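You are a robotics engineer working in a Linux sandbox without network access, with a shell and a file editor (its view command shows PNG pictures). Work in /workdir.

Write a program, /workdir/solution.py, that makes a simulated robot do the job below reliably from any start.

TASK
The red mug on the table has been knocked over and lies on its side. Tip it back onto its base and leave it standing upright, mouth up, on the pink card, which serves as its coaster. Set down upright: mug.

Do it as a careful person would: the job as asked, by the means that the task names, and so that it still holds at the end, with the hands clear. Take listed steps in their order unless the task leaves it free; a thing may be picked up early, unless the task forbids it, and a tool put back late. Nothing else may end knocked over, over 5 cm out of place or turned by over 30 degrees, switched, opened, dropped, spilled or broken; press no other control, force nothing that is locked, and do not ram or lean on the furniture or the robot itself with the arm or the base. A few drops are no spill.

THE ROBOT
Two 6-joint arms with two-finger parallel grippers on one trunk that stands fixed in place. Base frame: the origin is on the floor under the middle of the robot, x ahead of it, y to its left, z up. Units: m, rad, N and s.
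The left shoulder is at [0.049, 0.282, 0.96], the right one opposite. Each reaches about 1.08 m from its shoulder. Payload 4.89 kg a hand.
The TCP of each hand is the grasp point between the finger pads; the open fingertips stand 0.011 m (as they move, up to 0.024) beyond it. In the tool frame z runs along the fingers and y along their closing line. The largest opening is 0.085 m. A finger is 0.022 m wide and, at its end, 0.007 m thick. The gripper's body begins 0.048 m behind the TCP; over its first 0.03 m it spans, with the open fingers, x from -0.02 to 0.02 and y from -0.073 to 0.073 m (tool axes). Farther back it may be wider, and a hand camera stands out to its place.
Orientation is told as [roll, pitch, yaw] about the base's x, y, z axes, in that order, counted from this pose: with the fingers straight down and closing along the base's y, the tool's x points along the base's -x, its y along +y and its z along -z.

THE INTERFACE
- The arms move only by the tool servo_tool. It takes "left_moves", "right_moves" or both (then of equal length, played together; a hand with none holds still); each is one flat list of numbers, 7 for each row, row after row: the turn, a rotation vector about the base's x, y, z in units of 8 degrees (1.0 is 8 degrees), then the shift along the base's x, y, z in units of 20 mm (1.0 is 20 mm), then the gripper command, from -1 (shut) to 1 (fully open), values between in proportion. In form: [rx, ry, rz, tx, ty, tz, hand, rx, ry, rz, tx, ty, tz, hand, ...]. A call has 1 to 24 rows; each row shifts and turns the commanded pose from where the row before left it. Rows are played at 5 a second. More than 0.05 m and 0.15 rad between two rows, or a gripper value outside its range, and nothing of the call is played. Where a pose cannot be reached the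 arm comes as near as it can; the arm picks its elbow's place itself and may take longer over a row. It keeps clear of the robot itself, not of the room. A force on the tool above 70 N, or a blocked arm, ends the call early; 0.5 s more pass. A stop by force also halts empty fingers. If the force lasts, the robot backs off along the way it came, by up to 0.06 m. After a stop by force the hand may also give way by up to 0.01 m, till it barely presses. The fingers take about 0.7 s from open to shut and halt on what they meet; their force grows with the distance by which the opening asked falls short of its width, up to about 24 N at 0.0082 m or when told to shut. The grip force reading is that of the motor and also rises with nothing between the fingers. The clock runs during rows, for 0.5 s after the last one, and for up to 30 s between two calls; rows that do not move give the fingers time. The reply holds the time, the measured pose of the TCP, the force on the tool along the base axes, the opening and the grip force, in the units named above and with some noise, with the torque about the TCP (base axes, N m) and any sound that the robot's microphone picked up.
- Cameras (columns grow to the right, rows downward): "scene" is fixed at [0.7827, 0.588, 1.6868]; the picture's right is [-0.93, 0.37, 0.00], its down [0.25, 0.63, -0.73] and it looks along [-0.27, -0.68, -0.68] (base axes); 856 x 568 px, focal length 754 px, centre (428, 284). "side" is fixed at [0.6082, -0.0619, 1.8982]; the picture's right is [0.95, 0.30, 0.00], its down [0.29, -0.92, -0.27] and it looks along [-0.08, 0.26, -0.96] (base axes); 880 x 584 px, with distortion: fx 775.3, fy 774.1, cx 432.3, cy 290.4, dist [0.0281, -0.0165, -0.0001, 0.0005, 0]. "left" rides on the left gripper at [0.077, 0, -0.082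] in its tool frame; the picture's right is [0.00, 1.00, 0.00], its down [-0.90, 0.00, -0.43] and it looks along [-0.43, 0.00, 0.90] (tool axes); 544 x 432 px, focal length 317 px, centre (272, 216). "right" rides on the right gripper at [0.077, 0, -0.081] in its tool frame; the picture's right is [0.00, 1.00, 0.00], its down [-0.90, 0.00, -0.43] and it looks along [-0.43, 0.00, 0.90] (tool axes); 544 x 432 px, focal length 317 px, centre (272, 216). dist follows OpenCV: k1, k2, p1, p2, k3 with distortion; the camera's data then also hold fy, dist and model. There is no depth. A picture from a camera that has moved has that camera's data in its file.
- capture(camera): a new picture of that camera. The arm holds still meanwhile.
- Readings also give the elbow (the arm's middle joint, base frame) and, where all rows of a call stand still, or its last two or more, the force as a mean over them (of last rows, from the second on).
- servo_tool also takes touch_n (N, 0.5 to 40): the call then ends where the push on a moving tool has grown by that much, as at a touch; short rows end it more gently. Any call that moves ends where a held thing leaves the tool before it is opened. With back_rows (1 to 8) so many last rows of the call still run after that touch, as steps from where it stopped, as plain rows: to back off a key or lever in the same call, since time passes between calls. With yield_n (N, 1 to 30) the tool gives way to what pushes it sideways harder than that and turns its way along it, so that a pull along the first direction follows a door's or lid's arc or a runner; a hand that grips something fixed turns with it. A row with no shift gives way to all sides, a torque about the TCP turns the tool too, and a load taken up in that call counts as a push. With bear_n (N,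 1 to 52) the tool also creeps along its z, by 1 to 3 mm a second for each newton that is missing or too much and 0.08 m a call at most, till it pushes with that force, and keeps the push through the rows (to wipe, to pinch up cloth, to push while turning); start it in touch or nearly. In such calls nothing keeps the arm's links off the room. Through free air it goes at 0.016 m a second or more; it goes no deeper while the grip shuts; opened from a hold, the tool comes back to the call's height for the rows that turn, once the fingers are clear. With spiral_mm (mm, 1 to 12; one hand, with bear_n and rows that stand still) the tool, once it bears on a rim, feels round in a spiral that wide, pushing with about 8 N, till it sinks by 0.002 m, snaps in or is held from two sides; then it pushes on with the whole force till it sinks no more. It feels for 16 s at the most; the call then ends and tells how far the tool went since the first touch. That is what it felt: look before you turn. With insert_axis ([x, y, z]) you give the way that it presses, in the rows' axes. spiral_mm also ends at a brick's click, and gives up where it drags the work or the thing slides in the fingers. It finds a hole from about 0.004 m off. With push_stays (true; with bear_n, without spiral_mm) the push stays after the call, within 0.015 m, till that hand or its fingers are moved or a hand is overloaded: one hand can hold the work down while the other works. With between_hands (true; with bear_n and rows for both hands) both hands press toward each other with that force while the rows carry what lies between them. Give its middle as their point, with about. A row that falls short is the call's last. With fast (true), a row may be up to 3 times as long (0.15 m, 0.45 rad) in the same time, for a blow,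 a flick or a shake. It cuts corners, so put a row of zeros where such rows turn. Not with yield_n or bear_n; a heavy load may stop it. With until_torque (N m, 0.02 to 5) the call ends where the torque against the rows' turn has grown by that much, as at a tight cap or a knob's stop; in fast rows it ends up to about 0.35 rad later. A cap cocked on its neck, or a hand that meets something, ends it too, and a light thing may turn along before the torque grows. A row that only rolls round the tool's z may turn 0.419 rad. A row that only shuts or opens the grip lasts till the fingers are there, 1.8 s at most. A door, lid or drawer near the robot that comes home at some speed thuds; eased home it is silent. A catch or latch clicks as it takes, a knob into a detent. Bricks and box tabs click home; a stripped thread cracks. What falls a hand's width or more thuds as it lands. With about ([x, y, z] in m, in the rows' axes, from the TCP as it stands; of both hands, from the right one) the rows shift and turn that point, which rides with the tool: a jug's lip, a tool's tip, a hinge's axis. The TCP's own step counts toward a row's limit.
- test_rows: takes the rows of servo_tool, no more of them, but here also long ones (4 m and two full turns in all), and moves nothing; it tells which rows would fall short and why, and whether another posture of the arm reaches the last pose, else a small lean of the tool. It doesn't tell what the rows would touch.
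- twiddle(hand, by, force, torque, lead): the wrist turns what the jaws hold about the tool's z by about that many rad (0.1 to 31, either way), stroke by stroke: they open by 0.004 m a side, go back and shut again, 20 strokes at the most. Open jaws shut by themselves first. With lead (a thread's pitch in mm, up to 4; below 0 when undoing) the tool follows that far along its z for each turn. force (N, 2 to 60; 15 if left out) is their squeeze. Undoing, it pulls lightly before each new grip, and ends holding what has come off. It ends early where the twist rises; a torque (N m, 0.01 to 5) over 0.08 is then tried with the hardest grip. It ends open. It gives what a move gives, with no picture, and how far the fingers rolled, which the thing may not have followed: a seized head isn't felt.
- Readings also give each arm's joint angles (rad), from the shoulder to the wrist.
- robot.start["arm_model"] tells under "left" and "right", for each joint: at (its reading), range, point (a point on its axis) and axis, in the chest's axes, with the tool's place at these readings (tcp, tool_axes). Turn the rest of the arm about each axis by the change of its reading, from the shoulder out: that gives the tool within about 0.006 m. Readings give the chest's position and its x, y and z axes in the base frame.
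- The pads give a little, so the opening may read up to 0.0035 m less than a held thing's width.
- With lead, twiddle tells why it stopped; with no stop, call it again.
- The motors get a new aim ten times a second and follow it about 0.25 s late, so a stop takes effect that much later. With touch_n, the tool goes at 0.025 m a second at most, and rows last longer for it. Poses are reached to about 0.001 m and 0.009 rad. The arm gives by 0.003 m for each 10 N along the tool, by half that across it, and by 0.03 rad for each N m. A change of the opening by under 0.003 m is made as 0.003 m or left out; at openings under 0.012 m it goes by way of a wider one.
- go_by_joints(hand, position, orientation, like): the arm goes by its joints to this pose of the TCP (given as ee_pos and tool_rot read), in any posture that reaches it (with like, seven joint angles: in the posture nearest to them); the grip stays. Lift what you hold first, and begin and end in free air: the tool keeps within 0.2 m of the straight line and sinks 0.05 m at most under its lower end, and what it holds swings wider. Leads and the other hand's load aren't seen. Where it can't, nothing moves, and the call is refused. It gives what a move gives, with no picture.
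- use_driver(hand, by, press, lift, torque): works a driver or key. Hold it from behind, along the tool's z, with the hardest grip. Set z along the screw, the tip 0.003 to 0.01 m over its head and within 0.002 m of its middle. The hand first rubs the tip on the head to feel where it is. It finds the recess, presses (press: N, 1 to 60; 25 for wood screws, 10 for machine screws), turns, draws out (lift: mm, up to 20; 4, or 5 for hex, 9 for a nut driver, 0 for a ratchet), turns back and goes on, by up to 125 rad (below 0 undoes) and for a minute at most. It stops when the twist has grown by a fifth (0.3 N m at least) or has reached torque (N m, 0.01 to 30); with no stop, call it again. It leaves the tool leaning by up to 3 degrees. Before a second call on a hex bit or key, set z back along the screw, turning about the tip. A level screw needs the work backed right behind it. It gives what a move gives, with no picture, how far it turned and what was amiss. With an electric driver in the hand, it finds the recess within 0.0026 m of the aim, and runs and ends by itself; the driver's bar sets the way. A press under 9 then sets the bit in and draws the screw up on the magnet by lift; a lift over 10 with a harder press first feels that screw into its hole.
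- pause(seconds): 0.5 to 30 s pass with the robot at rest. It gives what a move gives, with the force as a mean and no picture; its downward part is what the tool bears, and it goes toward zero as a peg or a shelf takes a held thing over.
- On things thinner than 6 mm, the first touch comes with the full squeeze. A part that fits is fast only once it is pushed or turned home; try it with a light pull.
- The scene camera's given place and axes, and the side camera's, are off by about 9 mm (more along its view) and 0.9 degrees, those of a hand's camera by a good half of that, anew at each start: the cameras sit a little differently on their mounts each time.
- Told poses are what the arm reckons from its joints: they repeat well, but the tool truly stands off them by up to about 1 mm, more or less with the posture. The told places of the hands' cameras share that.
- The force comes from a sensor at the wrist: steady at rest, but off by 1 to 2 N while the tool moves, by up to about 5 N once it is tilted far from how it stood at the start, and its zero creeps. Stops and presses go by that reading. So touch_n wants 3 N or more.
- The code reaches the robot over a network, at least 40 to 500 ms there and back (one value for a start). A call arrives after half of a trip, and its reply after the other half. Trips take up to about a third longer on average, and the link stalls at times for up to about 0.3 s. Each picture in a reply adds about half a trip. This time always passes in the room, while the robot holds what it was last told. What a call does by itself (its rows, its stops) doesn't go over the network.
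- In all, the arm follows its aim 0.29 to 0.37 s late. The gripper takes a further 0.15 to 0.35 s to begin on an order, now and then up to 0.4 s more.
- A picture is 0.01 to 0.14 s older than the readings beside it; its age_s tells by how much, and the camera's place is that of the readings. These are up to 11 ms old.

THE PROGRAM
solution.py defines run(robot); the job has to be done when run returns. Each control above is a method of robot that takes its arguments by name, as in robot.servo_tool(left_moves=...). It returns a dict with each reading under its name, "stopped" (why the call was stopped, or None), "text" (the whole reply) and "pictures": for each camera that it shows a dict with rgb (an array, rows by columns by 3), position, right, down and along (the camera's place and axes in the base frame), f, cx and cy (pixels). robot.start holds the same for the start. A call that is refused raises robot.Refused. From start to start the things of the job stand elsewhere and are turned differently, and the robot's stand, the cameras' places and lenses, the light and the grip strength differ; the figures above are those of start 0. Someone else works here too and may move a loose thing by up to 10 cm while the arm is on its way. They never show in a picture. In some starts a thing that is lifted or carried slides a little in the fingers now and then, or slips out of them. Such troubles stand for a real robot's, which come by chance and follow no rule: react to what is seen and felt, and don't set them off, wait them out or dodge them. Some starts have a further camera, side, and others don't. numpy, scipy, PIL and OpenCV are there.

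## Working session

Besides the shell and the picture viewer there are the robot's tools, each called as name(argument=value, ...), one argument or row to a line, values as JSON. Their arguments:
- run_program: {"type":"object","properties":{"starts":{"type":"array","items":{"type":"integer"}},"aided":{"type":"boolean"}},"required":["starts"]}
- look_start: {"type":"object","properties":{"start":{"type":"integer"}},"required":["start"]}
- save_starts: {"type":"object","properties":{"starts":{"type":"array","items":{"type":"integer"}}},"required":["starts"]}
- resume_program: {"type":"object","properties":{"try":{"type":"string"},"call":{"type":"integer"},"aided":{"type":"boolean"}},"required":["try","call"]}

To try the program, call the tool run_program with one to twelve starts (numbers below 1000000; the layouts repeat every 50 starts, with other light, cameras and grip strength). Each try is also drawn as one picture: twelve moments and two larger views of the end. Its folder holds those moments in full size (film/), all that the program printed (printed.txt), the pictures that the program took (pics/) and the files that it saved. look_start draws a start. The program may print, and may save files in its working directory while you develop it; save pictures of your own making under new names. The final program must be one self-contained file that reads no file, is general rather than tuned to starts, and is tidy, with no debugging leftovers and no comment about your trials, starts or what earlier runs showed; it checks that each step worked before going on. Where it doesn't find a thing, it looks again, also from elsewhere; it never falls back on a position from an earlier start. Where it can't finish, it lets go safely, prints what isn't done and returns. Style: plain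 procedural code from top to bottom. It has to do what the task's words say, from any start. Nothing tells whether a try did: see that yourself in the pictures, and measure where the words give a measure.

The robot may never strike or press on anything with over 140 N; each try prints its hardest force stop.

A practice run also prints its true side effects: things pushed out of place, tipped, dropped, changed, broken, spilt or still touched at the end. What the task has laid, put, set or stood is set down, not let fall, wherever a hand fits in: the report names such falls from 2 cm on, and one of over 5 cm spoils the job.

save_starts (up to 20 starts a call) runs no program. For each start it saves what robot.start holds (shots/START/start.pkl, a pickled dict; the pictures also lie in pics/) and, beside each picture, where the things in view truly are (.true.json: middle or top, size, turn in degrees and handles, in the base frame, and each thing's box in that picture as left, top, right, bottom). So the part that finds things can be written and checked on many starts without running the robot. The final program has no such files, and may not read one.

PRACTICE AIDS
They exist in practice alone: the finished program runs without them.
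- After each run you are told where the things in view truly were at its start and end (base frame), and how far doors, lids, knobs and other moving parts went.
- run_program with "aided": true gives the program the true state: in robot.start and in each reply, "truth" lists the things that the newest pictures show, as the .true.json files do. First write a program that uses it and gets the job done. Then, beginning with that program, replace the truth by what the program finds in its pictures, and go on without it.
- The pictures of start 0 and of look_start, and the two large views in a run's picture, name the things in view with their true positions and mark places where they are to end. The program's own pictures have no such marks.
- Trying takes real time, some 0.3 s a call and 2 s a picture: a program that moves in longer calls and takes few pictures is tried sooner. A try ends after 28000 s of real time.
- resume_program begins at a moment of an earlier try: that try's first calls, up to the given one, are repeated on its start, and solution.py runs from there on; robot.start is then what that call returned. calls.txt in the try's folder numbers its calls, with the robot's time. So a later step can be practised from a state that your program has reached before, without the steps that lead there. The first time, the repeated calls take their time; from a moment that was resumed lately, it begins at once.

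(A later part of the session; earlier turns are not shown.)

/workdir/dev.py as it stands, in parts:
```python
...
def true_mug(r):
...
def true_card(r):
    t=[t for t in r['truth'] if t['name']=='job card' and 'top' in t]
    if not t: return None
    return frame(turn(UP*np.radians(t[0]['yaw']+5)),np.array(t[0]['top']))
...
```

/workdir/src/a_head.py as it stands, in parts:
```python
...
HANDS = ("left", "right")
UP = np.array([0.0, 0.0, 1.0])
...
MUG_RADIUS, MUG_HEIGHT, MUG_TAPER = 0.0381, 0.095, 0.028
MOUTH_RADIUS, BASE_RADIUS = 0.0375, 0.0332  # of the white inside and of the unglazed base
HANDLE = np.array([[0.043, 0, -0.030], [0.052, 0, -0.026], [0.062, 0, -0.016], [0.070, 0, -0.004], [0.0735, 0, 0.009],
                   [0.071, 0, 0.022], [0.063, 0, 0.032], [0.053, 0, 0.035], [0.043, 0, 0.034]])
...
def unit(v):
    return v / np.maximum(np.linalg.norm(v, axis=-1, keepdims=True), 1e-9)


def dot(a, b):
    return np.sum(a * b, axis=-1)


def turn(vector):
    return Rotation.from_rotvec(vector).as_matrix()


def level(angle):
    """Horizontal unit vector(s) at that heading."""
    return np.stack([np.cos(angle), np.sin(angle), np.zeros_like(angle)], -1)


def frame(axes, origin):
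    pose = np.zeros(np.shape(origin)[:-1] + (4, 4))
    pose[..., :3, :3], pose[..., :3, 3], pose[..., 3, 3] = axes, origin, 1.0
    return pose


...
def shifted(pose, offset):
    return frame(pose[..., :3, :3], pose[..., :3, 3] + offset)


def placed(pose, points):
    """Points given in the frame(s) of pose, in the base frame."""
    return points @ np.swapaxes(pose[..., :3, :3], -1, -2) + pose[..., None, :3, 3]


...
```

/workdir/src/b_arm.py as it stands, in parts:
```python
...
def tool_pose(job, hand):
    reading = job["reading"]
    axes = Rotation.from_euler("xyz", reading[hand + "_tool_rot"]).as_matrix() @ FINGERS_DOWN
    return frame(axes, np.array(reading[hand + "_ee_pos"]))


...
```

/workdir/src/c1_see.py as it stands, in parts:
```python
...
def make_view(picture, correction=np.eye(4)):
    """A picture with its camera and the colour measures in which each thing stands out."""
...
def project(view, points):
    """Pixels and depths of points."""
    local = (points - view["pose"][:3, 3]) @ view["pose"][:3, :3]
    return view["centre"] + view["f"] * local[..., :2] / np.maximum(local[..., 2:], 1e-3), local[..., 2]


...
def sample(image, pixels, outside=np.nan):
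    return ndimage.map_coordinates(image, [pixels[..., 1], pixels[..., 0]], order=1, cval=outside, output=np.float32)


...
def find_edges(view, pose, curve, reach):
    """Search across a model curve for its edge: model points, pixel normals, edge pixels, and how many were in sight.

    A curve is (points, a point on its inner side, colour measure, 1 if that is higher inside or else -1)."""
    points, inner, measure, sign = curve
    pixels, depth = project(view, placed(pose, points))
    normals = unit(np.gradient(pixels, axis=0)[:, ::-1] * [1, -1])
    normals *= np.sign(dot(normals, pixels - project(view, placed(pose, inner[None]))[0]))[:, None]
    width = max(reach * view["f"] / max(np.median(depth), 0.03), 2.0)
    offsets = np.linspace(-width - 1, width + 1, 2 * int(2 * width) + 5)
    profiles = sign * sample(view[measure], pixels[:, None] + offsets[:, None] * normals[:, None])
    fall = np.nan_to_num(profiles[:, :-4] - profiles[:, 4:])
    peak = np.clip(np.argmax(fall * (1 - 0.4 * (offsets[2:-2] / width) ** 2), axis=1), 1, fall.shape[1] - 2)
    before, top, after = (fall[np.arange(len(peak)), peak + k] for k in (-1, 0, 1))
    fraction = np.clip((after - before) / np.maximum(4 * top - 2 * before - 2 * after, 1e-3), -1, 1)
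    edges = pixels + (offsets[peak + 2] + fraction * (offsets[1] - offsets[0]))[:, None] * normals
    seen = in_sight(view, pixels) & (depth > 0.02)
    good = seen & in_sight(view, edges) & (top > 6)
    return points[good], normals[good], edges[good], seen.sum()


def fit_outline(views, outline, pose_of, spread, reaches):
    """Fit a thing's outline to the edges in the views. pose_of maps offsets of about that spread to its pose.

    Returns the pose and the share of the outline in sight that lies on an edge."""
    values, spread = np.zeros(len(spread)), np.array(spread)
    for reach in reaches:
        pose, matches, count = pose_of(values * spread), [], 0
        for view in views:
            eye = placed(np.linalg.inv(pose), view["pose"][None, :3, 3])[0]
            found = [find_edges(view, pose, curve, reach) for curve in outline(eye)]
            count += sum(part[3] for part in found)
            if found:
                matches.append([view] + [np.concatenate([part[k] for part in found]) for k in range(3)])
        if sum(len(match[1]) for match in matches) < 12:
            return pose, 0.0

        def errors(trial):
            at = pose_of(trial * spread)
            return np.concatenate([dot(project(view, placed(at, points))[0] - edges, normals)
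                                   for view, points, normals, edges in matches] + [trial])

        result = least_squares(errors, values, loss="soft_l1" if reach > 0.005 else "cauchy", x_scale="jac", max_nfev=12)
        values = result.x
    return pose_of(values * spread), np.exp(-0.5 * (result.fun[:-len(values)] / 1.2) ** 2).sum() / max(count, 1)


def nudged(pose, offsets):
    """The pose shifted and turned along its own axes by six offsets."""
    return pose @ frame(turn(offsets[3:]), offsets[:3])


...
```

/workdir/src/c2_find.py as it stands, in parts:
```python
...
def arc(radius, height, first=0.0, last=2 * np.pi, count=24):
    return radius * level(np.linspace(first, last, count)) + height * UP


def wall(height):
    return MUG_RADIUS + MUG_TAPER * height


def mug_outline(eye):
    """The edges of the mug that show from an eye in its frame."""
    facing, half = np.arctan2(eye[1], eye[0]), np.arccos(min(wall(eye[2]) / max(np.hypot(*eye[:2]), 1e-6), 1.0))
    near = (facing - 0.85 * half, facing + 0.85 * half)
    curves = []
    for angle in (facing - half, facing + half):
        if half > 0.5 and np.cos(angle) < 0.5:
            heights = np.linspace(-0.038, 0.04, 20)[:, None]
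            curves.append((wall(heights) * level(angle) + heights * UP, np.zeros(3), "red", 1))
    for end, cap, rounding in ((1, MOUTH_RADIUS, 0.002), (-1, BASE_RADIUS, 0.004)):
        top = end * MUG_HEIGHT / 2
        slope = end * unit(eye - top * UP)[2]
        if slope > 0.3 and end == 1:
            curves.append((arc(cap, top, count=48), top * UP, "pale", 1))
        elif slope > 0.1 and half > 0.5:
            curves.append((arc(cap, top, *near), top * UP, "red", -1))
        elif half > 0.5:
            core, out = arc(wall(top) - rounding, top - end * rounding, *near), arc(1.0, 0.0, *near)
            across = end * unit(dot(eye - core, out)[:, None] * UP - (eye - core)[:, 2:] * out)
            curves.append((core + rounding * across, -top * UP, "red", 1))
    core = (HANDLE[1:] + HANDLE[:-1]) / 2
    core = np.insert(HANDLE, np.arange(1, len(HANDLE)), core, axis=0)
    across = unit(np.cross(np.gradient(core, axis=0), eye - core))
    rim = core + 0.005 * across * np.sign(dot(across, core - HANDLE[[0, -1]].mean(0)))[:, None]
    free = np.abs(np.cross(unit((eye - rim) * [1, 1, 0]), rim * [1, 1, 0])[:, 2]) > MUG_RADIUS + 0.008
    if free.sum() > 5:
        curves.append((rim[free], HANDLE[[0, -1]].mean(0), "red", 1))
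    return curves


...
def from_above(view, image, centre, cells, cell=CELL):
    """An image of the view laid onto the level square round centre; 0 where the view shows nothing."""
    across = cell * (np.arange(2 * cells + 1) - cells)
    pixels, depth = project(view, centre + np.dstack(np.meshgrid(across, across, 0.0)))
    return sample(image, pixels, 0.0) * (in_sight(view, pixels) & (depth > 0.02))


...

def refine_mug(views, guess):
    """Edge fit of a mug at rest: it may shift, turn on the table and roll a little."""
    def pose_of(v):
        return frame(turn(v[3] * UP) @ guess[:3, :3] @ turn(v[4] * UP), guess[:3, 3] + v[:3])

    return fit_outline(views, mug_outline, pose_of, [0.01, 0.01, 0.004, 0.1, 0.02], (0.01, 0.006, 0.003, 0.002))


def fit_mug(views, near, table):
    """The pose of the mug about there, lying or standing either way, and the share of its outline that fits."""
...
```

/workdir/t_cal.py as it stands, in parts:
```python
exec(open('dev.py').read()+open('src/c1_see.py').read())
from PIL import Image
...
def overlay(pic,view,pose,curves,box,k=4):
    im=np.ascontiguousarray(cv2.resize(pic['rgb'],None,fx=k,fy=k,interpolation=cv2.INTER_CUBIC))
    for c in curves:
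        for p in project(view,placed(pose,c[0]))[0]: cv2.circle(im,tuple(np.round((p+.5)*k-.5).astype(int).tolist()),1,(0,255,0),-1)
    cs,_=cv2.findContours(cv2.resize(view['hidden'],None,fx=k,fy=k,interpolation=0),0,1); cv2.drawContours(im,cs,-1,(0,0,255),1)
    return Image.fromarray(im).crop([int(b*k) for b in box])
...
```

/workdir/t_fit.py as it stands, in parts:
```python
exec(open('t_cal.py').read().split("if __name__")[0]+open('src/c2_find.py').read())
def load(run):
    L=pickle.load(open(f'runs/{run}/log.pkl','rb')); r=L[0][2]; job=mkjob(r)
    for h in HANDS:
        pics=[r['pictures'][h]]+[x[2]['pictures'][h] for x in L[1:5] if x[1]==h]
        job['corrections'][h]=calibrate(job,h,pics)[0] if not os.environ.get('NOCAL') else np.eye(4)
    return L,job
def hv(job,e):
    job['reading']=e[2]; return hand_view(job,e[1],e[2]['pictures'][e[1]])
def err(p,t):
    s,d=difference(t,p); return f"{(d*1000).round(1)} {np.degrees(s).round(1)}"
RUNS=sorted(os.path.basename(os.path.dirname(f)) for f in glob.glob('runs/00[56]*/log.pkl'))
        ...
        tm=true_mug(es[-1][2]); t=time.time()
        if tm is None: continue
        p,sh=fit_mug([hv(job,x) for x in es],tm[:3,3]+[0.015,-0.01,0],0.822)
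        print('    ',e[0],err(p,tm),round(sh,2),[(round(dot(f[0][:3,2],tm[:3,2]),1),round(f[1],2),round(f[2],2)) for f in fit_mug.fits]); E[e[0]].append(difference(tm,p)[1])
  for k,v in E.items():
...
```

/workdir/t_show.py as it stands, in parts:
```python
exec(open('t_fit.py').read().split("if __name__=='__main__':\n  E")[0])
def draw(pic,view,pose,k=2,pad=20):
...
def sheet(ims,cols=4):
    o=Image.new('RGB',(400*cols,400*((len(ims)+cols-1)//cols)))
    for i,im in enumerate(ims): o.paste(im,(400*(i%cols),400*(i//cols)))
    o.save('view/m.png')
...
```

View /workdir/view/m.png

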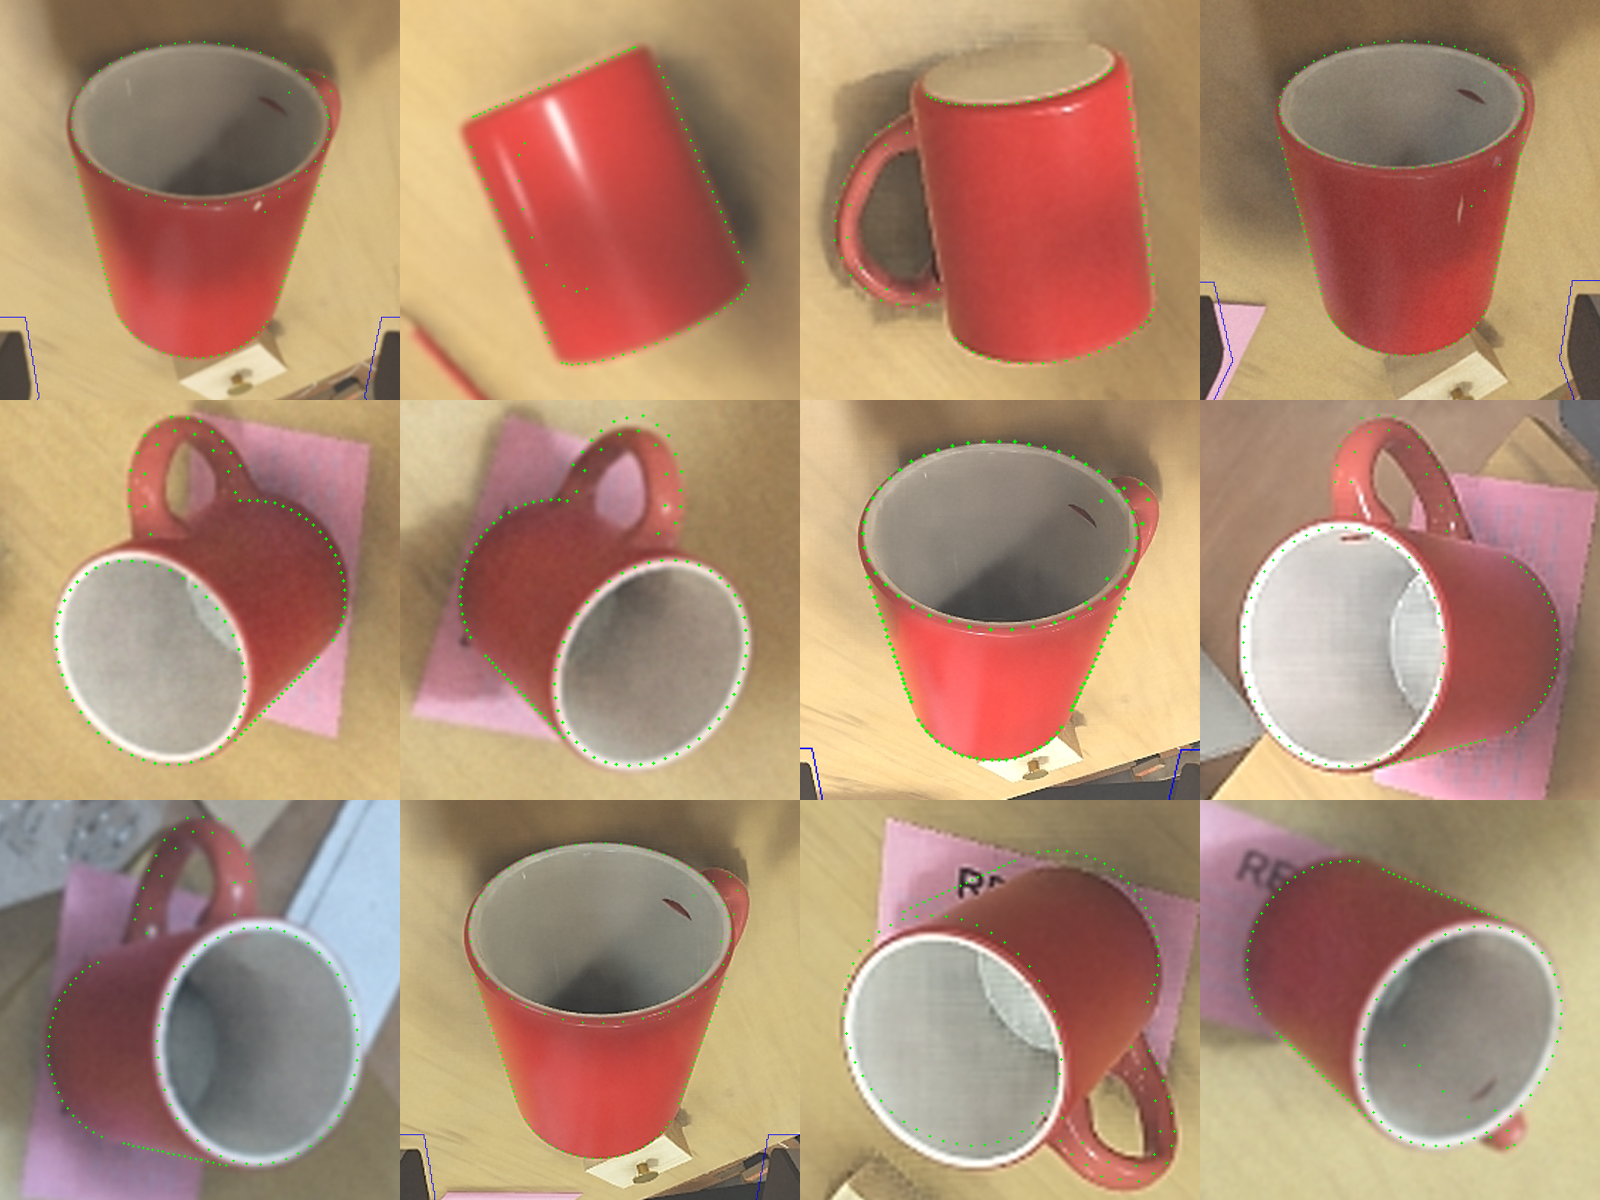

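```bash
cd /workdir && cat > t_cam.py <<'EOF'
exec(open('t_show.py').read().split("if __name__=='__main__':\n  ims")[0])
# true camera correction from all logged views of mug and card at their true poses
for run in RUNS[:8]:
    L,job=load(run)
    for h in HANDS:
        data=[]
        es=[e for e in L if e[1]==h and e[0] in('look_card','look_mug','pre')][:3]
        for e in es:
            v=hv(job,e)
            for tp,ol,fit in ((true_mug(e[2]),mug_outline,lambda v,p:refine_mug([v],p)),(true_card(e[2]),card_outline,lambda v,p:fit_outline([v],card_outline,lambda x:shifted(p,x),[.01,.01,.01],(.015,.008,.004,.002)))):
                if tp is None: continue
                p,sh=fit(v,tp)
                if sh<0.6: continue
                eye=placed(np.linalg.inv(p),v['pose'][None,:3,3])[0]
                for c in ol(eye):
                    pts,n,ed,_=find_edges(v,p,c,0.002); data.append((v,placed(tp,pts),n,ed))
        def f(x):
            return np.concatenate([dot(project(dict(v,pose=nudged(v['pose'],x)),P)[0]-ed,n) for v,P,n,ed in data]+[x[:3]/0.001,x[3:]/0.01])
        r=least_squares(f,np.zeros(6),loss='soft_l1',x_scale='jac'); C=job['corrections'][h]
        print(run,h,'fing',(C[:3,3]*1000).round(1),np.degrees(Rotation.from_matrix(C[:3,:3]).as_rotvec()).round(2),'rest',(r.x[:3]*1000).round(1),np.degrees(r.x[3:]).round(2),np.median(np.abs(r.fun)).round(2))
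EOF
python3 t_cam.py
```

```text
005_start1 left fing [ 2.9 -1.1 -5.7] [ 0.04 -0.62 -0.33] rest [-1.7  1.8  0.7] [ 0.18  0.31 -0.04] 0.38
005_start1 right fing [4.9 3.9 6.1] [ 0.04 -0.35 -0.21] rest [-0.3 -1.6  0.9] [-0.21 -0.02  0.18] 0.35
005_start12 left fing [ 5.7 -1.8  0.1] [0.03 0.11 0.12] rest [-0.1  1.6  1.5] [-0.23  0.17  0.3 ] 0.41
005_start12 right fing [ 2.8 -2.3 -1.6] [0.05 0.07 0.1 ] rest [ 0.2 -2.4 -0.5] [-0.22  0.4  -0.19] 0.32
005_start19 left fing [ 0.5  2.1 -6.6] [ 0.02 -0.01 -0.06] rest [ 0.1  2.5 -0.4] [ 0.15  0.07 -0.04] 0.36
005_start19 right fing [-0.6  3.8 -1.9] [0.03 0.16 0.1 ] rest [ 4.  -1.1 -0.6] [-0.11 -0.21 -0.45] 0.38
005_start2 left fing [-2.7 -3.4 11.1] [ 0.05 -0.04 -0.05] rest [-2.1  1.1  1.8] [ 0.03  0.12 -0.01] 0.41
005_start2 right fing [  3.5   2.8 -13.2] [ 0.02 -0.06  0.27] rest [ 1.  -5.8  0. ] [-0.94  0.24 -0.44] 0.32
005_start3 left fing [-3.9 -0.3  1. ] [0.06 0.01 0.  ] rest [1.4 2.8 0.9] [ 0.37 -0.18 -0.11] 0.49
005_start3 right fing [ 3.2 -2.  -0.9] [0.03 0.03 0.16] rest [-0.3 -1.9  1. ] [-0.36  0.22 -0.06] 0.29
005_start4 left fing [3.2 3.7 2. ] [ 0.03 -0.17  0.46] rest [-2.6  1.2  0.1] [0.06 0.53 0.03] 0.34
005_start4 right fing [-0.6  5.9 10.1] [ 0.07 -0.03 -0.02] rest [ 1.3 -0.2 -0.6] [ 0.03 -0.43 -0.04] 0.42
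005_start5 left fing [-0.4  0.3 -3.8] [0.03 0.08 0.16] rest [-0.9  1.9  1. ] [0.27 0.19 0.1 ] 0.36
005_start5 right fing [ 1.  -4.9 -1.9] [ 0.02 -0.08 -0.09] rest [ 0.4 -2.  -0.2] [-1.11 -0.1  -0.19] 0.39
005_start9 left fing [ 3.  -7.8  5.9] [ 0.04  0.01 -0.02] rest [-2.5  1.7 -0.1] [-0.01  0.49 -0.11] 0.59
005_start9 right fing [ 0.7 -0.8  1. ] [0.04 0.01 0.08] rest [-0.1 -1.1  0.2] [ 0.05 -0.12  0.09] 0.33
```

```bash
cd /workdir && python3 - <<'EOF'
c=open('src/c1_see.py').read()
old=c[c.index("def fit_outline"):c.index("def nudged")]
new='''def fit_outline(views, outline, pose_of, spread, reaches):
    """Fit a thing's outline to the edges in the views. pose_of maps offsets of about that spread to its pose.

    Where there are several views, the aim of each may be a little off. Returns the pose and the share of the
    outline in sight that lies on an edge."""
    size, slack = len(spread), 2.5 * (len(views) > 1)
    values = np.zeros(size + 2 * len(views))
    for reach in reaches:
        pose, found = pose_of(values[:size] * spread), []
        for k, view in enumerate(views):
            eye = placed(np.linalg.inv(pose), view["pose"][None, :3, 3])[0]
            aimed = dict(view, centre=view["centre"] + slack * values[size + 2 * k:][:2])
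            parts = [find_edges(aimed, pose, curve, reach) for curve in outline(eye)]
            if parts:
                found.append([k] + [np.concatenate(column) for column in zip(*parts)])
        if sum(len(points) for _, points, *_ in found) < 12:
            return pose, 0.0

        def errors(trial):
            at = pose_of(trial[:size] * spread)
            return np.concatenate([dot(project(views[k], placed(at, points))[0] + slack * trial[size + 2 * k:][:2] - edges, normals)
                                   for k, points, normals, edges, _ in found] + [trial])

        result = least_squares(errors, values, loss="soft_l1" if reach > 0.005 else "cauchy", x_scale="jac", max_nfev=12)
        values = result.x
    on_edge = np.exp(-0.5 * (result.fun[:-len(values)] / 1.2) ** 2).sum()
    return pose_of(values[:size] * spread), on_edge / sum(seen.sum() for *_, seen in found)


'''
c=c.replace(old,new).replace("edges[good], seen.sum()","edges[good], seen").replace("and how many were in sight","and which were in sight")
open('src/c1_see.py','w').write(c)
t=open('t_fit.py').read()
t=t.replace("if tm is None: continue","if tm is None or tm[2,3]<0.8: continue").replace("p,sh=fit_mug([hv(job,x) for x in es],tm[:3,3]+[0.015,-0.01,0],0.822)","p,sh=fit_mug([hv(job,x) for x in es],tm[:3,3]+[0.015,-0.01,0],0.822) if e[0]!='pre' else refine_mug([hv(job,e)],shifted(tm,[-.004,.005,.003]))")
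t=t.replace("for f in fit_mug.fits])","for f in fit_mug.fits] if e[0]!='pre' else '')")
open('t_fit.py','w').write(t)
EOF
cat > src/c3_map.py <<'EOF'


def held_pose(job, hand, expected):
    """Where the mug sits in the tool frame, from the end of it that faces the hand's camera; None if that isn't seen."""
    view = make_view(job["robot"].capture(camera=hand)["pictures"][hand])
    view["pose"] = job["mounts"][hand] @ job["corrections"][hand]
    end = np.sign(dot(view["pose"][:3, 3] - expected[:3, 3], expected[:3, 2]))
    radius, middle = MOUTH_RADIUS if end > 0 else BASE_RADIUS, end * MUG_HEIGHT / 2 * UP
    steps = np.arange(-0.036, 0.037, 0.003)
    across, along, pitch = (grid.ravel() for grid in np.meshgrid(steps, steps, np.radians(np.arange(-42, 43, 6))))
    axes = turn(np.outer(pitch, [0, 1, 0])) @ expected[:3, :3]
    poses = frame(axes, placed(expected, middle[None]) + np.c_[across, 0 * across, along] - axes @ middle)
    inside, outside = (sample(view["pale"], project(view, placed(poses, arc(radius + gap, middle[2], count=33)))[0])
                       for gap in (-0.002, 0.002))
    guess = poses[np.argmax(np.clip(np.nan_to_num(inside - outside), -10, 25).sum(1))]

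    def pose_of(v):
        return frame(turn(v[3:]) @ guess[:3, :3], guess[:3, 3] + v[:3])

    pose, share = fit_outline([view], lambda eye: [(arc(radius, middle[2], count=64), middle, "pale", 1)], pose_of,
                              [0.005, 0.001, 0.005, 0.01, 0.1, 0.01], (0.004, 0.002, 0.0012))
    held_pose.debug = view, pose, share
    return pose if share > 0.35 else None


# ---------------------------------------------------------------- the map of the table

MAP_CENTRE, MAP_CELLS, MAP_CELL = np.array([0.7, 0.0, 0.0]), 130, 0.005
MAP_REACHES = (0.01, 0.02, 0.05, 0.08)


def disc(radius):
    return cv2.getStructuringElement(cv2.MORPH_ELLIPSE, (2 * round(radius / MAP_CELL) + 1,) * 2)


def cover(view, points):
    """The view with the convex thing spanned by the points marked as hidden."""
    pixels, depth = project(view, points)
    hidden = view["hidden"].copy()
    if depth.min() > 0.02:
        cv2.fillConvexPoly(hidden, cv2.convexHull(np.round(pixels).astype(np.int32)), 1)
    return dict(view, hidden=hidden)


def bare_table(view, usual, table):
    """On the map: 1 where the view shows a wide stretch of bare table, -1 where it shows something else, else 0."""
    change = np.sqrt(sum(cv2.GaussianBlur(step, (0, 0), 1.0) ** 2 for step in np.gradient(view["tint"], axis=(0, 1))).sum(-1))
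    off = view["tint"] - usual
    bare = (change < 0.018) & (np.abs(off[..., 0]) < 0.12) & (np.abs(off[..., 1]) < 0.16) & (off[..., 2] > -1.0)
    bare = cv2.erode(bare.astype(np.float32), np.ones((3, 3)))
    laid = np.sign(from_above(view, 2 * bare - 1, MAP_CENTRE + table * UP, MAP_CELLS, MAP_CELL))
    bare_table.raw = laid.copy()
    labels, _ = ndimage.label(laid < 0)
    laid[(np.bincount(labels.ravel())[labels] < 25) & (laid < 0)] = 1
    laid[(cv2.morphologyEx((laid >= 0).astype(np.uint8), cv2.MORPH_OPEN, disc(0.03)) == 0) & (laid > 0)] = -1
    return laid
EOF
cat > t_held.py <<'EOF'
exec(open('t_show.py').read().split("if __name__=='__main__':\n  ims")[0]+open('src/c3_map.py').read())
class Rb:
    def capture(s,camera): return s.r
if __name__=='__main__':
  ims=[]
  for run in RUNS:
    L,job=load(run); job['robot']=Rb()
    for e in L:
        if e[0] in('shut','over') and e[1]=='left':
            job['reading']=job['robot'].r=e[2]; T=np.linalg.inv(tool_pose(job,'left'))
            tm=true_mug(e[2]); tm=None if tm is None else T@tm
            if e[0]=='shut': ex=tm; ex0=tm
            t=time.time(); p=held_pose(job,'left',ex); v,q,sh=held_pose.debug
            m=[t for t in e[2]['truth'] if t['name']=='mug']; W=np.linalg.inv(T)@q
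            print(run,e[0],round(sh,2),'vs grip',err(q,ex),'tilt',round(np.degrees(np.arccos(W[2,2])),1),m and m[0]['tilt'],'centre err',m and ((placed(W,np.array([[.019,0,0]]))[0]-m[0]['centre'])*1000).round(1),round(time.time()-t,2))
            if sh<0.7: ims.append(overlay(e[2]['pictures']['left'],v,q,[(arc(.0375,.0475,count=64),)],(0,0,544,432),1).resize((400,400)))
  sheet(ims[:12])
EOF
python3 t_fit.py | sed 's/np.float64//g; s/(\([-0-9.]*\))/\1/g' | grep -v "look_mug.*0.9[0-9] \[" | cut -c1-110 | tail -32; python3 t_held.py
```

```text
     end [-5.5 -1.3  4.6] [ 0.   0.  -0.1] 0.78 [(1.0, 0.78, 1.0)]
005_start19 card [-2.6 -1.   2.5] -0.2 0.99
     pre [ 1.7  0.5 -1.2] [-0.  -0.  -0.2] 0.77 
     end [-1.7 -0.1  4.2] [ 0.   0.  -0.6] 0.79 [(1.0, 0.79, 1.0)]
005_start2 card [-1.3 -2.3  2.8] -0.4 0.98
     pre [ 2.8 -1.   0.8] [-0.  -0.  -0.1] 0.74 
     pre [ 1.5 -3.   0.9] [-0.   0.  -0.3] 0.68 
     end [-1.4 -1.5  6.2] [ 0.   0.  -0.2] 0.77 [(1.0, 0.77, 1.0)]
005_start3 card [-2.5  0.5  4.9] 0.5 0.99
     pre [ 1.6  1.4 -0.4] [-0.  -0.  -0.3] 0.63 
     pre [ 0.6  0.7 -0.6] [-0.  -0.  -0.4] 0.62 
005_start4 card [-0.8 -0.6  3.8] -0.3 0.99
     pre [ 1.3 -0.8 -0. ] [-0.  -0.  -0.6] 0.71 
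     end [-0.8 -0.6  5.4] [ 0.   0.  -0.2] 0.76 [(1.0, 0.76, 1.0)]
005_start5 card [-2.7 -2.1  3.9] 0.4 0.99
     pre [2.  0.4 0.5] [-0.  -0.  -0.2] 0.76 
     end [-1.1 -2.1  5. ] [ 0.   0.  -0.6] 0.85 [(1.0, 0.85, 1.0)]
005_start9 card [-1.8  1.   3.5] 0.4 0.99
     pre [3.6 0.2 0.9] [-0.  -0.  -0.2] 0.75 
     end [-3.4 -0.5  6.6] [ 0.   0.  -0.7] 0.79 [(1.0, 0.79, 1.0)]
006_start1 card [-2.   0.3  3. ] 0.2 0.99
     pre [3.4 0.1 0.9] [-0.  -0.  -0.2] 0.69 
006_start2 card [-1.2 -2.4  3.1] -0.3 0.98
     pre [ 3.5 -0.5  1.3] [-0. -0. -0.] 0.68 
006_start3 card [-2.5  0.5  4.9] 0.5 0.99
     pre [3.2 1.5 0.5] [ 0.   0.  -0.1] 0.63 
006_start5 card [-2.7 -2.2  3.9] 0.4 0.99
     pre [1.4 0.4 0.3] [-0.  -0.  -0.4] 0.69 
card [-1.981 -0.649  3.564] [0.611 1.248 0.761]
look_mug [ 2.426  1.353 -4.245] [0.358 2.17  0.758]
pre [2.376 0.123 0.341] [0.949 1.11  0.631]
end [-2.425 -0.943  5.561] [1.56  0.627 0.93 ]
005_start1 shut 0.42 vs grip [ 1.6  0.3 -2. ] [-0.  -3.9 -0. ] tilt 92.2 89 centre err [1.7 0.5 1. ] 0.07
005_start1 shut 0.3 vs grip [27.3  0.3 16.8] [-0.  47.9 -0. ] tilt 43.8 89 centre err [ 26.6   3.2 -22.1] 0.06
005_start1 over 0.98 vs grip [ 2.1  0.8 -0.6] [-0.1 -2.3 -0.3] tilt 0.7 1 centre err [ 1.  -0.   3.4] 0.05
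005_start12 shut 0.54 vs grip [ 1.3  0.8 -0.9] [ 0.  -3.6  0.1] tilt 91.7 89 centre err [ 1.  -0.3  0.8] 0.06
005_start12 over 0.98 vs grip [1.6 1.1 0.1] [-0.1 -0.7 -0.7] tilt 0.9 1 centre err [-0.1  0.5  2.5] 0.05
005_start19 shut 0.53 vs grip [ 1.7 -0.4 -0.8] [-0.  -4.5 -0. ] tilt 92.7 89 centre err [0.8 0.7 0. ] 0.06
005_start19 over 0.97 vs grip [1.8 0.2 2.2] [-0.1 -1.2 -1.2] tilt 0.4 1 centre err [-0.5  0.1  1.3] 0.06
005_start2 shut 0.67 vs grip [14.3  2.  10.7] [-1.2 30.4 -0.5] tilt 58.7 89 centre err [ 13.7  -0.4 -13.9] 0.06
005_start2 shut 0.84 vs grip [ 1.9  1.4 -1.8] [-0.1 -3.1 -0.9] tilt 91.6 89 centre err [ 0.6 -2.5  1.2] 0.05
005_start2 over 0.97 vs grip [ 2.   0.9 -1.4] [-0.  -1.3 -0.1] tilt 0.2 1 centre err [0.  1.  2.1] 0.06
005_start3 shut 0.43 vs grip [21.  -0.8 16.7] [ 0.4 46.1  0.3] tilt 43.9 89 centre err [ 21.4   2.3 -19.7] 0.06
005_start3 shut 0.42 vs grip [28.7  1.  19.9] [-2.1 55.6 -0.8] tilt 38.4 89 centre err [ 30.6   1.3 -21.8] 0.06
005_start3 over 0.99 vs grip [38.2 -0.8 36.3] [ 0.1 45.7  0.1] tilt 47.1 32 centre err [-0.9  3.2  9.1] 0.06
005_start4 shut 0.36 vs grip [25.3  1.5 17.3] [ 0.  48.6  0. ] tilt 40.6 89 centre err [ 22.4   1.3 -23.1] 0.06
005_start4 over 0.99 vs grip [18.2 -0.3 13.9] [ 2.8 38.3  0.9] tilt 40.2 4 centre err [-2.  16.3 16. ] 0.06
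005_start5 shut 0.83 vs grip [ 1.8  1.1 -1.5] [-0.2 -3.4 -1. ] tilt 91.9 89 centre err [ 2.2 -0.3  0.5] 0.06
005_start5 over 0.99 vs grip [17.5  0.2 16.3] [ 0.6 35.2  0.3] tilt 36.7 7 centre err [ 0.  14.3 15. ] 0.06
005_start9 shut 0.47 vs grip [ 1.7  0.5 -0.3] [-0.  -1.4 -0.2] tilt 89.8 89 centre err [ 1.8 -0.1 -0. ] 0.06
005_start9 over 0.98 vs grip [ 1.8  0.7 -0.5] [-0.1 -1.4 -0.6] tilt 0.1 1 centre err [-0.7  0.6  2.3] 0.05
006_start1 shut 0.6 vs grip [ 1.9  0.9 -0.6] [-0.1 -1.9 -0.5] tilt 90.4 89 centre err [ 2.1 -0.3  0.3] 0.06
006_start1 over 0.88 vs grip [ 2.2  0.8 -0.1] [-0.1 -1.2 -0.3] tilt 0.4 1 centre err [1.2 0.1 1.8] 0.06
006_start2 shut 0.6 vs grip [ 2.1  1.4 -1.4] [-0.1 -2.3 -0.2] tilt 90.7 89 centre err [ 2.5 -0.5  1. ] 0.06
006_start2 over 0.86 vs grip [ 2.4  1.  -1. ] [ 0.1 -0.3  0.4] tilt 1.5 2 centre err [ 1.1 -1.4  2.5] 0.06
006_start3 shut 0.36 vs grip [ 1.1  0.2 -2.3] [-0.1 -6.1 -0.9] tilt 94.5 89 centre err [0.9 0.4 1.9] 0.07
006_start3 over 0.65 vs grip [-18.   -6.  -19.7] [  2.5 -38.9   7.6] tilt 38.4 109 centre err [  8.5 -56.3 -58.2] 0.07
006_start5 shut 0.61 vs grip [ 1.7  1.  -1.6] [ 0.  -4.   0.2] tilt 92.3 89 centre err [ 1.7 -0.4  1.3] 0.07
006_start5 over 0.87 vs grip [ 2.   1.1 -0.3] [ 0.1 -1.3  0.2] tilt 0.5 1 centre err [ 0.6 -1.1  1.9] 0.06
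```

View /workdir/view/m.png

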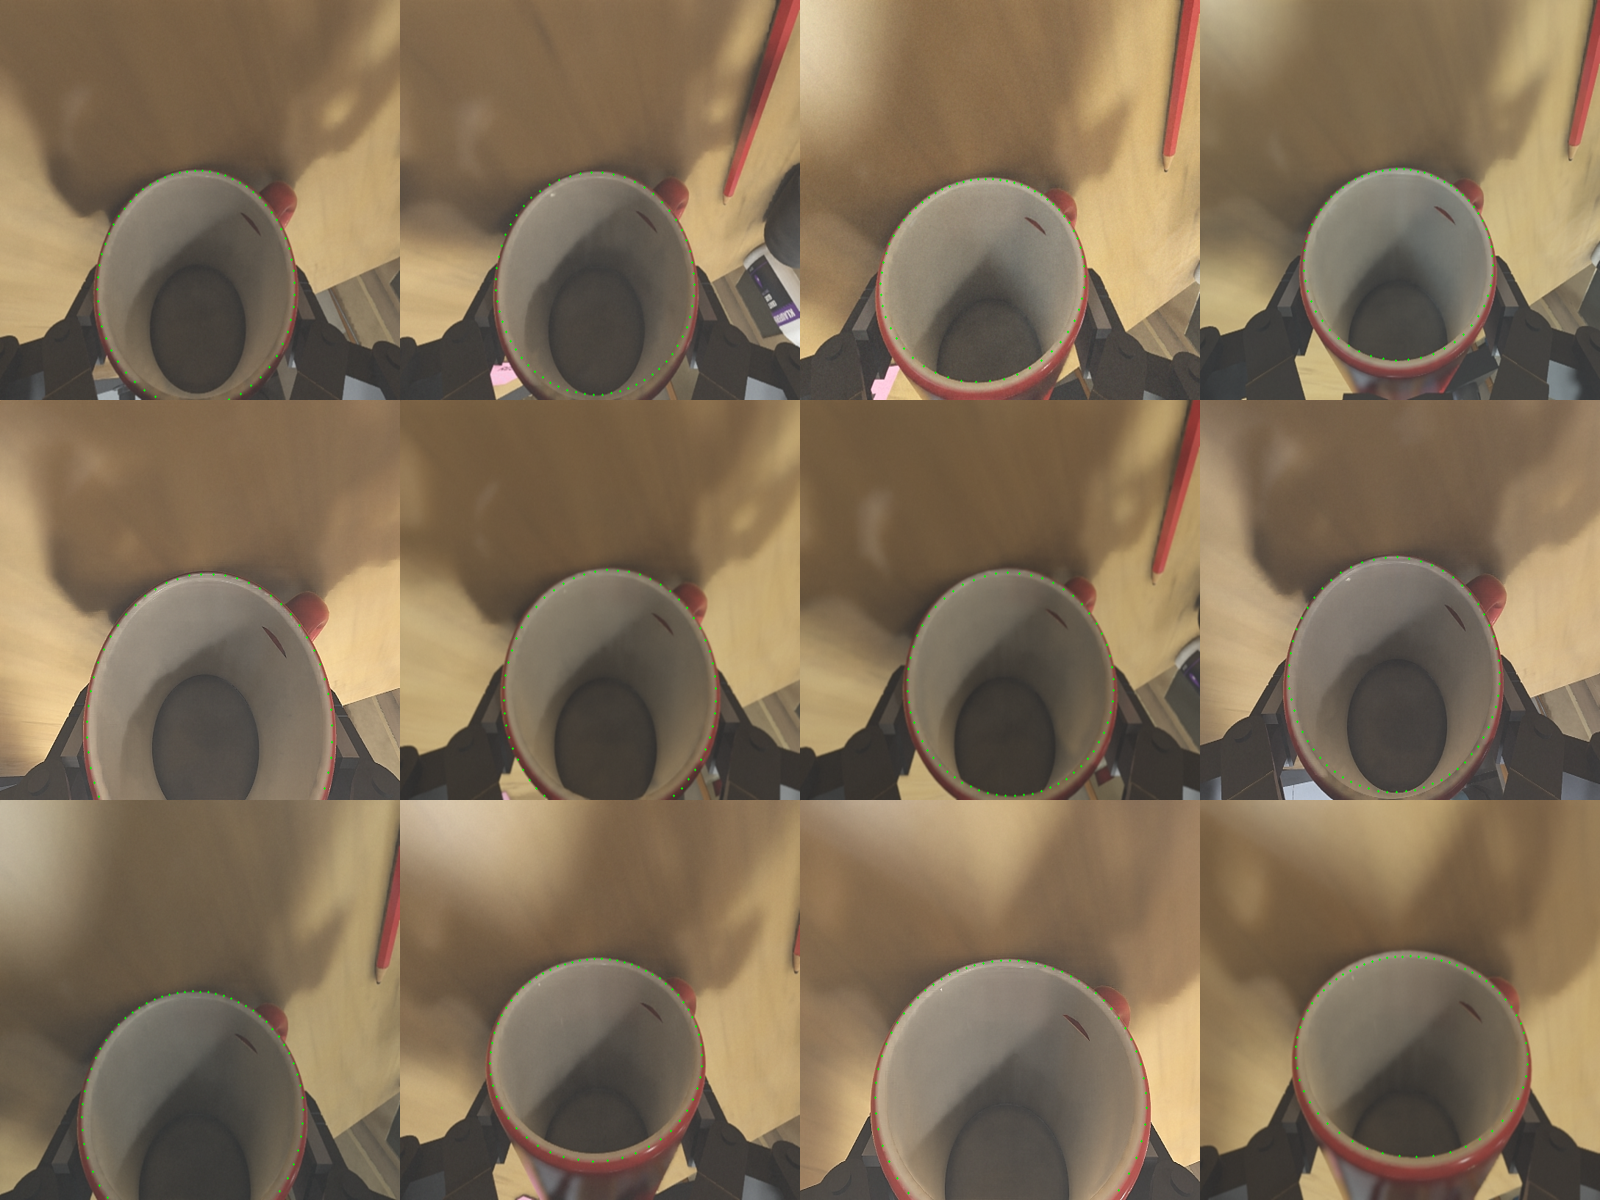

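```bash
cd /workdir && python3 - <<'EOF'
c=open('src/c2_find.py').read()
old=c[c.index("def mug_outline"):c.index("    core = (HANDLE[1:]")]
new='''def end_outline(eye, end):
    """The edges at the mug's mouth (end 1) or base (-1) that show from an eye in its frame."""
    cap, rounding = (MOUTH_RADIUS, 0.002) if end > 0 else (BASE_RADIUS, 0.004)
    facing, top = np.arctan2(eye[1], eye[0]), end * MUG_HEIGHT / 2
    slope = end * unit(eye - top * UP)[2]
    if slope > 0.1:
        curves = [(arc(cap, top, facing - 1.3, facing + 1.3), top * UP, "red", -1),
                  (arc(cap, top, facing + 1.45, facing + 2 * np.pi - 1.45), top * UP, "pale", 1)]
        return curves if end > 0 and slope > 0.3 else curves[:1]
    half = 0.85 * np.arccos(min(wall(eye[2]) / max(np.hypot(*eye[:2]), 1e-6), 1.0))
    out = arc(1.0, 0.0, facing - half, facing + half)
    core = (wall(top) - rounding) * out + (top - end * rounding) * UP
    across = end * unit(dot(eye - core, out)[:, None] * UP - (eye - core)[:, 2:] * out)
    return [(core + rounding * across, -top * UP, "red", 1)] if half > 0.4 else []


def mug_outline(eye):
    """The edges of the mug that show from an eye in its frame: its ends, its sides and the back of its handle."""
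    curves = end_outline(eye, 1) + end_outline(eye, -1)
    facing, half = np.arctan2(eye[1], eye[0]), np.arccos(min(wall(eye[2]) / max(np.hypot(*eye[:2]), 1e-6), 1.0))
    for angle in (facing - half, facing + half):
        if half > 0.5 and np.cos(angle) < 0.5:
            heights = np.linspace(-0.038, 0.04, 20)[:, None]
            curves.append((wall(heights) * level(angle) + heights * UP, np.zeros(3), "red", 1))
'''
c=c.replace(old,new)
c=c.replace("def refine_mug(views, guess):","def refine_mug(views, guess, lift=0.0):").replace("[0.01, 0.01, 0.004, 0.1, 0.02]","[0.01, 0.01, lift, 0.1, 0.02]")
open('src/c2_find.py','w').write(c)
c=open('src/c3_map.py').read()
old=c[c.index("    radius, middle = MOUTH"):c.index("    held_pose.debug")]
new='''    mouth = placed(expected, end * MUG_HEIGHT / 2 * UP[None])[0]

    def pose_of(v):
        return frame(turn(v[3:]) @ expected[:3, :3], mouth + v[:3] + turn(v[3:]) @ (expected[:3, 3] - mouth))

    pose, share = fit_outline([view], lambda eye: end_outline(eye, end), pose_of,
                              [0.005, 0.001, 0.005, 0.01, 0.05, 0.01], (0.012, 0.008, 0.004, 0.002))
'''
c=c.replace(old,new)
open('src/c3_map.py','w').write(c)
t=open('t_fit.py').read().replace("[-.004,.005,.003]))","[-.004,.005,.003]),0.004)")
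open('t_fit.py','w').write(t)
t=open('t_held.py').read()
t=t.replace("            if sh<0.7:","""            ok=[]
            for dx,dz,pi in itertools.product((-.008,.008),(-.006,.006),(-.12,.12)):
                held_pose(job,'left',frame(turn([0,pi,0])@q[:3,:3],q[:3,3]+[dx,0,dz])); q2,s2=held_pose.debug[1:]; ok.append('.' if np.abs(q2-q).max()<.03 else f'{s2:.1f} ')
            print('      ',''.join(ok))
            if sh<0.7:""").replace("print(run,e[0],round(sh,2),'vs grip',err(q,ex),","print(run,e[0],round(sh,2),").replace(",round(time.time()-t,2))",",end='')")
open('t_held.py','w').write(t)
EOF
python3 t_fit.py | sed 's/np.float64//g; s/(\([-0-9.]*\))/\1/g' | grep  "look_mug\|end\|^[cp]" | cut -c1-110 ; python3 t_held.py
```

```text
     look_mug [ 7.6 -1.   0.5] [1.5 0.5 0. ] 0.96 [(1.0, 0.96, 1.0), (-1.0, 0.82, 0.9)]
     look_mug [ 8.1 -1.   0.5] [ 0.9  0.4 -0.6] 0.97 [(1.0, 0.97, 1.0), (-1.0, 0.74, 0.9)]
     end [-6.5 -1.3 -0.5] [0.  0.  0.3] 0.73 [(1.0, 0.73, 1.0)]
     look_mug [7.3 2.3 0.5] [ 1.2  0.4 -0.1] 0.96 [(1.0, 0.96, 1.0), (-1.0, 0.83, 0.91)]
     end [-8.2 -1.5 -0.5] [ 0.  0. -0.] 0.78 [(1.0, 0.78, 1.0)]
     look_mug [ 8.  -0.6  0.5] [ 1.7  0.5 -0.2] 0.96 [(1.0, 0.96, 1.0), (-1.0, 0.82, 0.92)]
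     end [-3.8 -0.2 -0.5] [ 0.   0.  -0.4] 0.77 [(1.0, 0.77, 1.0)]
     look_mug [7.5 2.  0.5] [ 1.1  0.3 -0. ] 0.96 [(1.0, 0.96, 1.0), (-1.0, 0.82, 0.94)]
     look_mug [ 6.  -2.2  0.5] [-0.1  0.1 -0.4] 0.93 [(1.0, 0.93, 1.0), (-1.0, 0.65, 0.89)]
     end [-3.2  1.6 -0.5] [ 0.   0.  -0.6] 0.75 [(1.0, 0.75, 1.0)]
     look_mug [ 9.2 -1.6  0.5] [ 1.   0.3 -0.3] 0.95 [(1.0, 0.95, 1.0), (-1.0, 0.82, 0.93)]
     look_mug [ 8.3 -2.2  0.5] [ 0.9  0.3 -0.3] 0.95 [(1.0, 0.95, 1.0), (-1.0, 0.73, 0.9)]
     look_mug [8.2 2.6 0.5] [1.1 0.3 0.1] 0.96 [(1.0, 0.96, 1.0), (-1.0, 0.82, 0.9)]
     end [-2.8 -2.  -0.5] [ 0.   0.  -0.2] 0.75 [(1.0, 0.75, 1.0)]
     look_mug [6.4 2.  0.5] [ 1.1  0.3 -0.1] 0.97 [(1.0, 0.97, 1.0), (-1.0, 0.73, 0.95)]
     end [-4.2 -2.6 -0.5] [ 0.   0.  -0.2] 0.83 [(1.0, 0.83, 1.0)]
     look_mug [7.2 0.1 0.5] [1.3 0.4 0. ] 0.96 [(1.0, 0.96, 1.0), (-1.0, 0.81, 0.89)]
     end [-8.3  0.2 -0.5] [ 0.   0.  -0.3] 0.77 [(1.0, 0.77, 1.0)]
     look_mug [ 7.5 -1.1  0.5] [ 1.3  0.4 -0. ] 0.96 [(1.0, 0.96, 1.0), (-1.0, 0.82, 0.9)]
     look_mug [7.  2.  0.5] [1.1 0.3 0. ] 0.97 [(1.0, 0.97, 1.0), (-1.0, 0.83, 0.94)]
     look_mug [ 9.2 -1.6  0.5] [ 1.2  0.4 -0.2] 0.95 [(1.0, 0.95, 1.0), (-1.0, 0.82, 0.93)]
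     look_mug [6.4 1.4 0.5] [ 1.6  0.5 -0.2] 0.97 [(1.0, 0.97, 1.0), (-1.0, 0.73, 0.95)]
card [-1.981 -0.649  3.564] [0.611 1.248 0.761]
look_mug [7.589 0.072 0.474] [0.901 1.721 0.   ]
pre [2.574 0.2   0.287] [0.796 1.19  0.67 ]
end [-5.295 -0.825 -0.5  ] [2.162 1.355 0.   ]
005_start1 shut 0.46 tilt 90.8 89 centre err [2.  0.3 0.1]       ........
005_start1 shut 0.43 tilt 88.8 89 centre err [ 2.5 -0.1 -1.7]       .....0.4 ..
005_start1 over 0.99 tilt 0.7 1 centre err [ 1.  -0.   3.4]       ........
005_start12 shut 0.79 tilt 90.0 89 centre err [ 1.6 -0.8  0.3]       ........
005_start12 over 0.98 tilt 0.9 1 centre err [-0.1  0.5  2.5]       ........
005_start19 shut 0.81 tilt 90.4 89 centre err [ 1.3  0.3 -1. ]       ........
005_start19 over 0.97 tilt 0.4 1 centre err [-0.4  0.1  1.3]       ........
005_start2 shut 0.68 tilt 91.4 89 centre err [ 2.2 -0.8  0.5]       ........
005_start2 shut 0.86 tilt 91.4 89 centre err [ 0.7 -2.5  1.1]       ........
005_start2 over 0.97 tilt 0.2 1 centre err [0.1 1.1 2.1]       ........
005_start3 shut 0.54 tilt 90.4 89 centre err [ 1.7  0.5 -0.8]       ........
005_start3 shut 0.53 tilt 91.0 89 centre err [ 1.7  0.4 -0.6]       ........
005_start3 over 0.57 tilt 32.1 32 centre err [ 0.3 -0.7  1. ]       1.0 1.0 1.0 1.0 1.0 1.0 1.0 1.0 
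005_start4 shut 0.59 tilt 91.5 89 centre err [ 1.1 -0.9  0.7]       ........
005_start4 over 0.98 tilt 2.2 4 centre err [ 0.8 -1.   2.1]       ........
005_start5 shut 0.88 tilt 91.9 89 centre err [ 2.3 -0.3  0.5]       .0.8 ......
005_start5 over 0.99 tilt 5.2 7 centre err [ 0.8 -0.1  2.7]       .1.0 ......
005_start9 shut 0.52 tilt 90.5 89 centre err [ 1.8 -0.4  0.5]       .0.0 ......
005_start9 over 0.99 tilt 0.2 1 centre err [-0.7  0.6  2.3]       ........
006_start1 shut 0.63 tilt 90.3 89 centre err [ 2.1 -0.3  0.1]       .0.0 ......
006_start1 over 0.9 tilt 0.4 1 centre err [1.3 0.1 1.8]       ........
006_start2 shut 0.67 tilt 90.4 89 centre err [ 2.6 -0.6  0.8]       ........
006_start2 over 0.85 tilt 1.7 2 centre err [ 1.1 -1.3  2.5]       ........
006_start3 shut 0.61 tilt 90.6 89 centre err [ 1.3  0.4 -0.7]       .0.0 ......
006_start3 over 0.0 tilt 6.4 109 centre err [  8.5 -33.2 -42. ]       0.4 0.6 0.0 0.5 0.0 0.0 0.0 0.0 
006_start5 shut 0.88 tilt 90.3 89 centre err [ 1.8 -0.5  0.5]       ........
006_start5 over 0.88 tilt 0.6 1 centre err [ 0.7 -1.1  1.9]       ........
```

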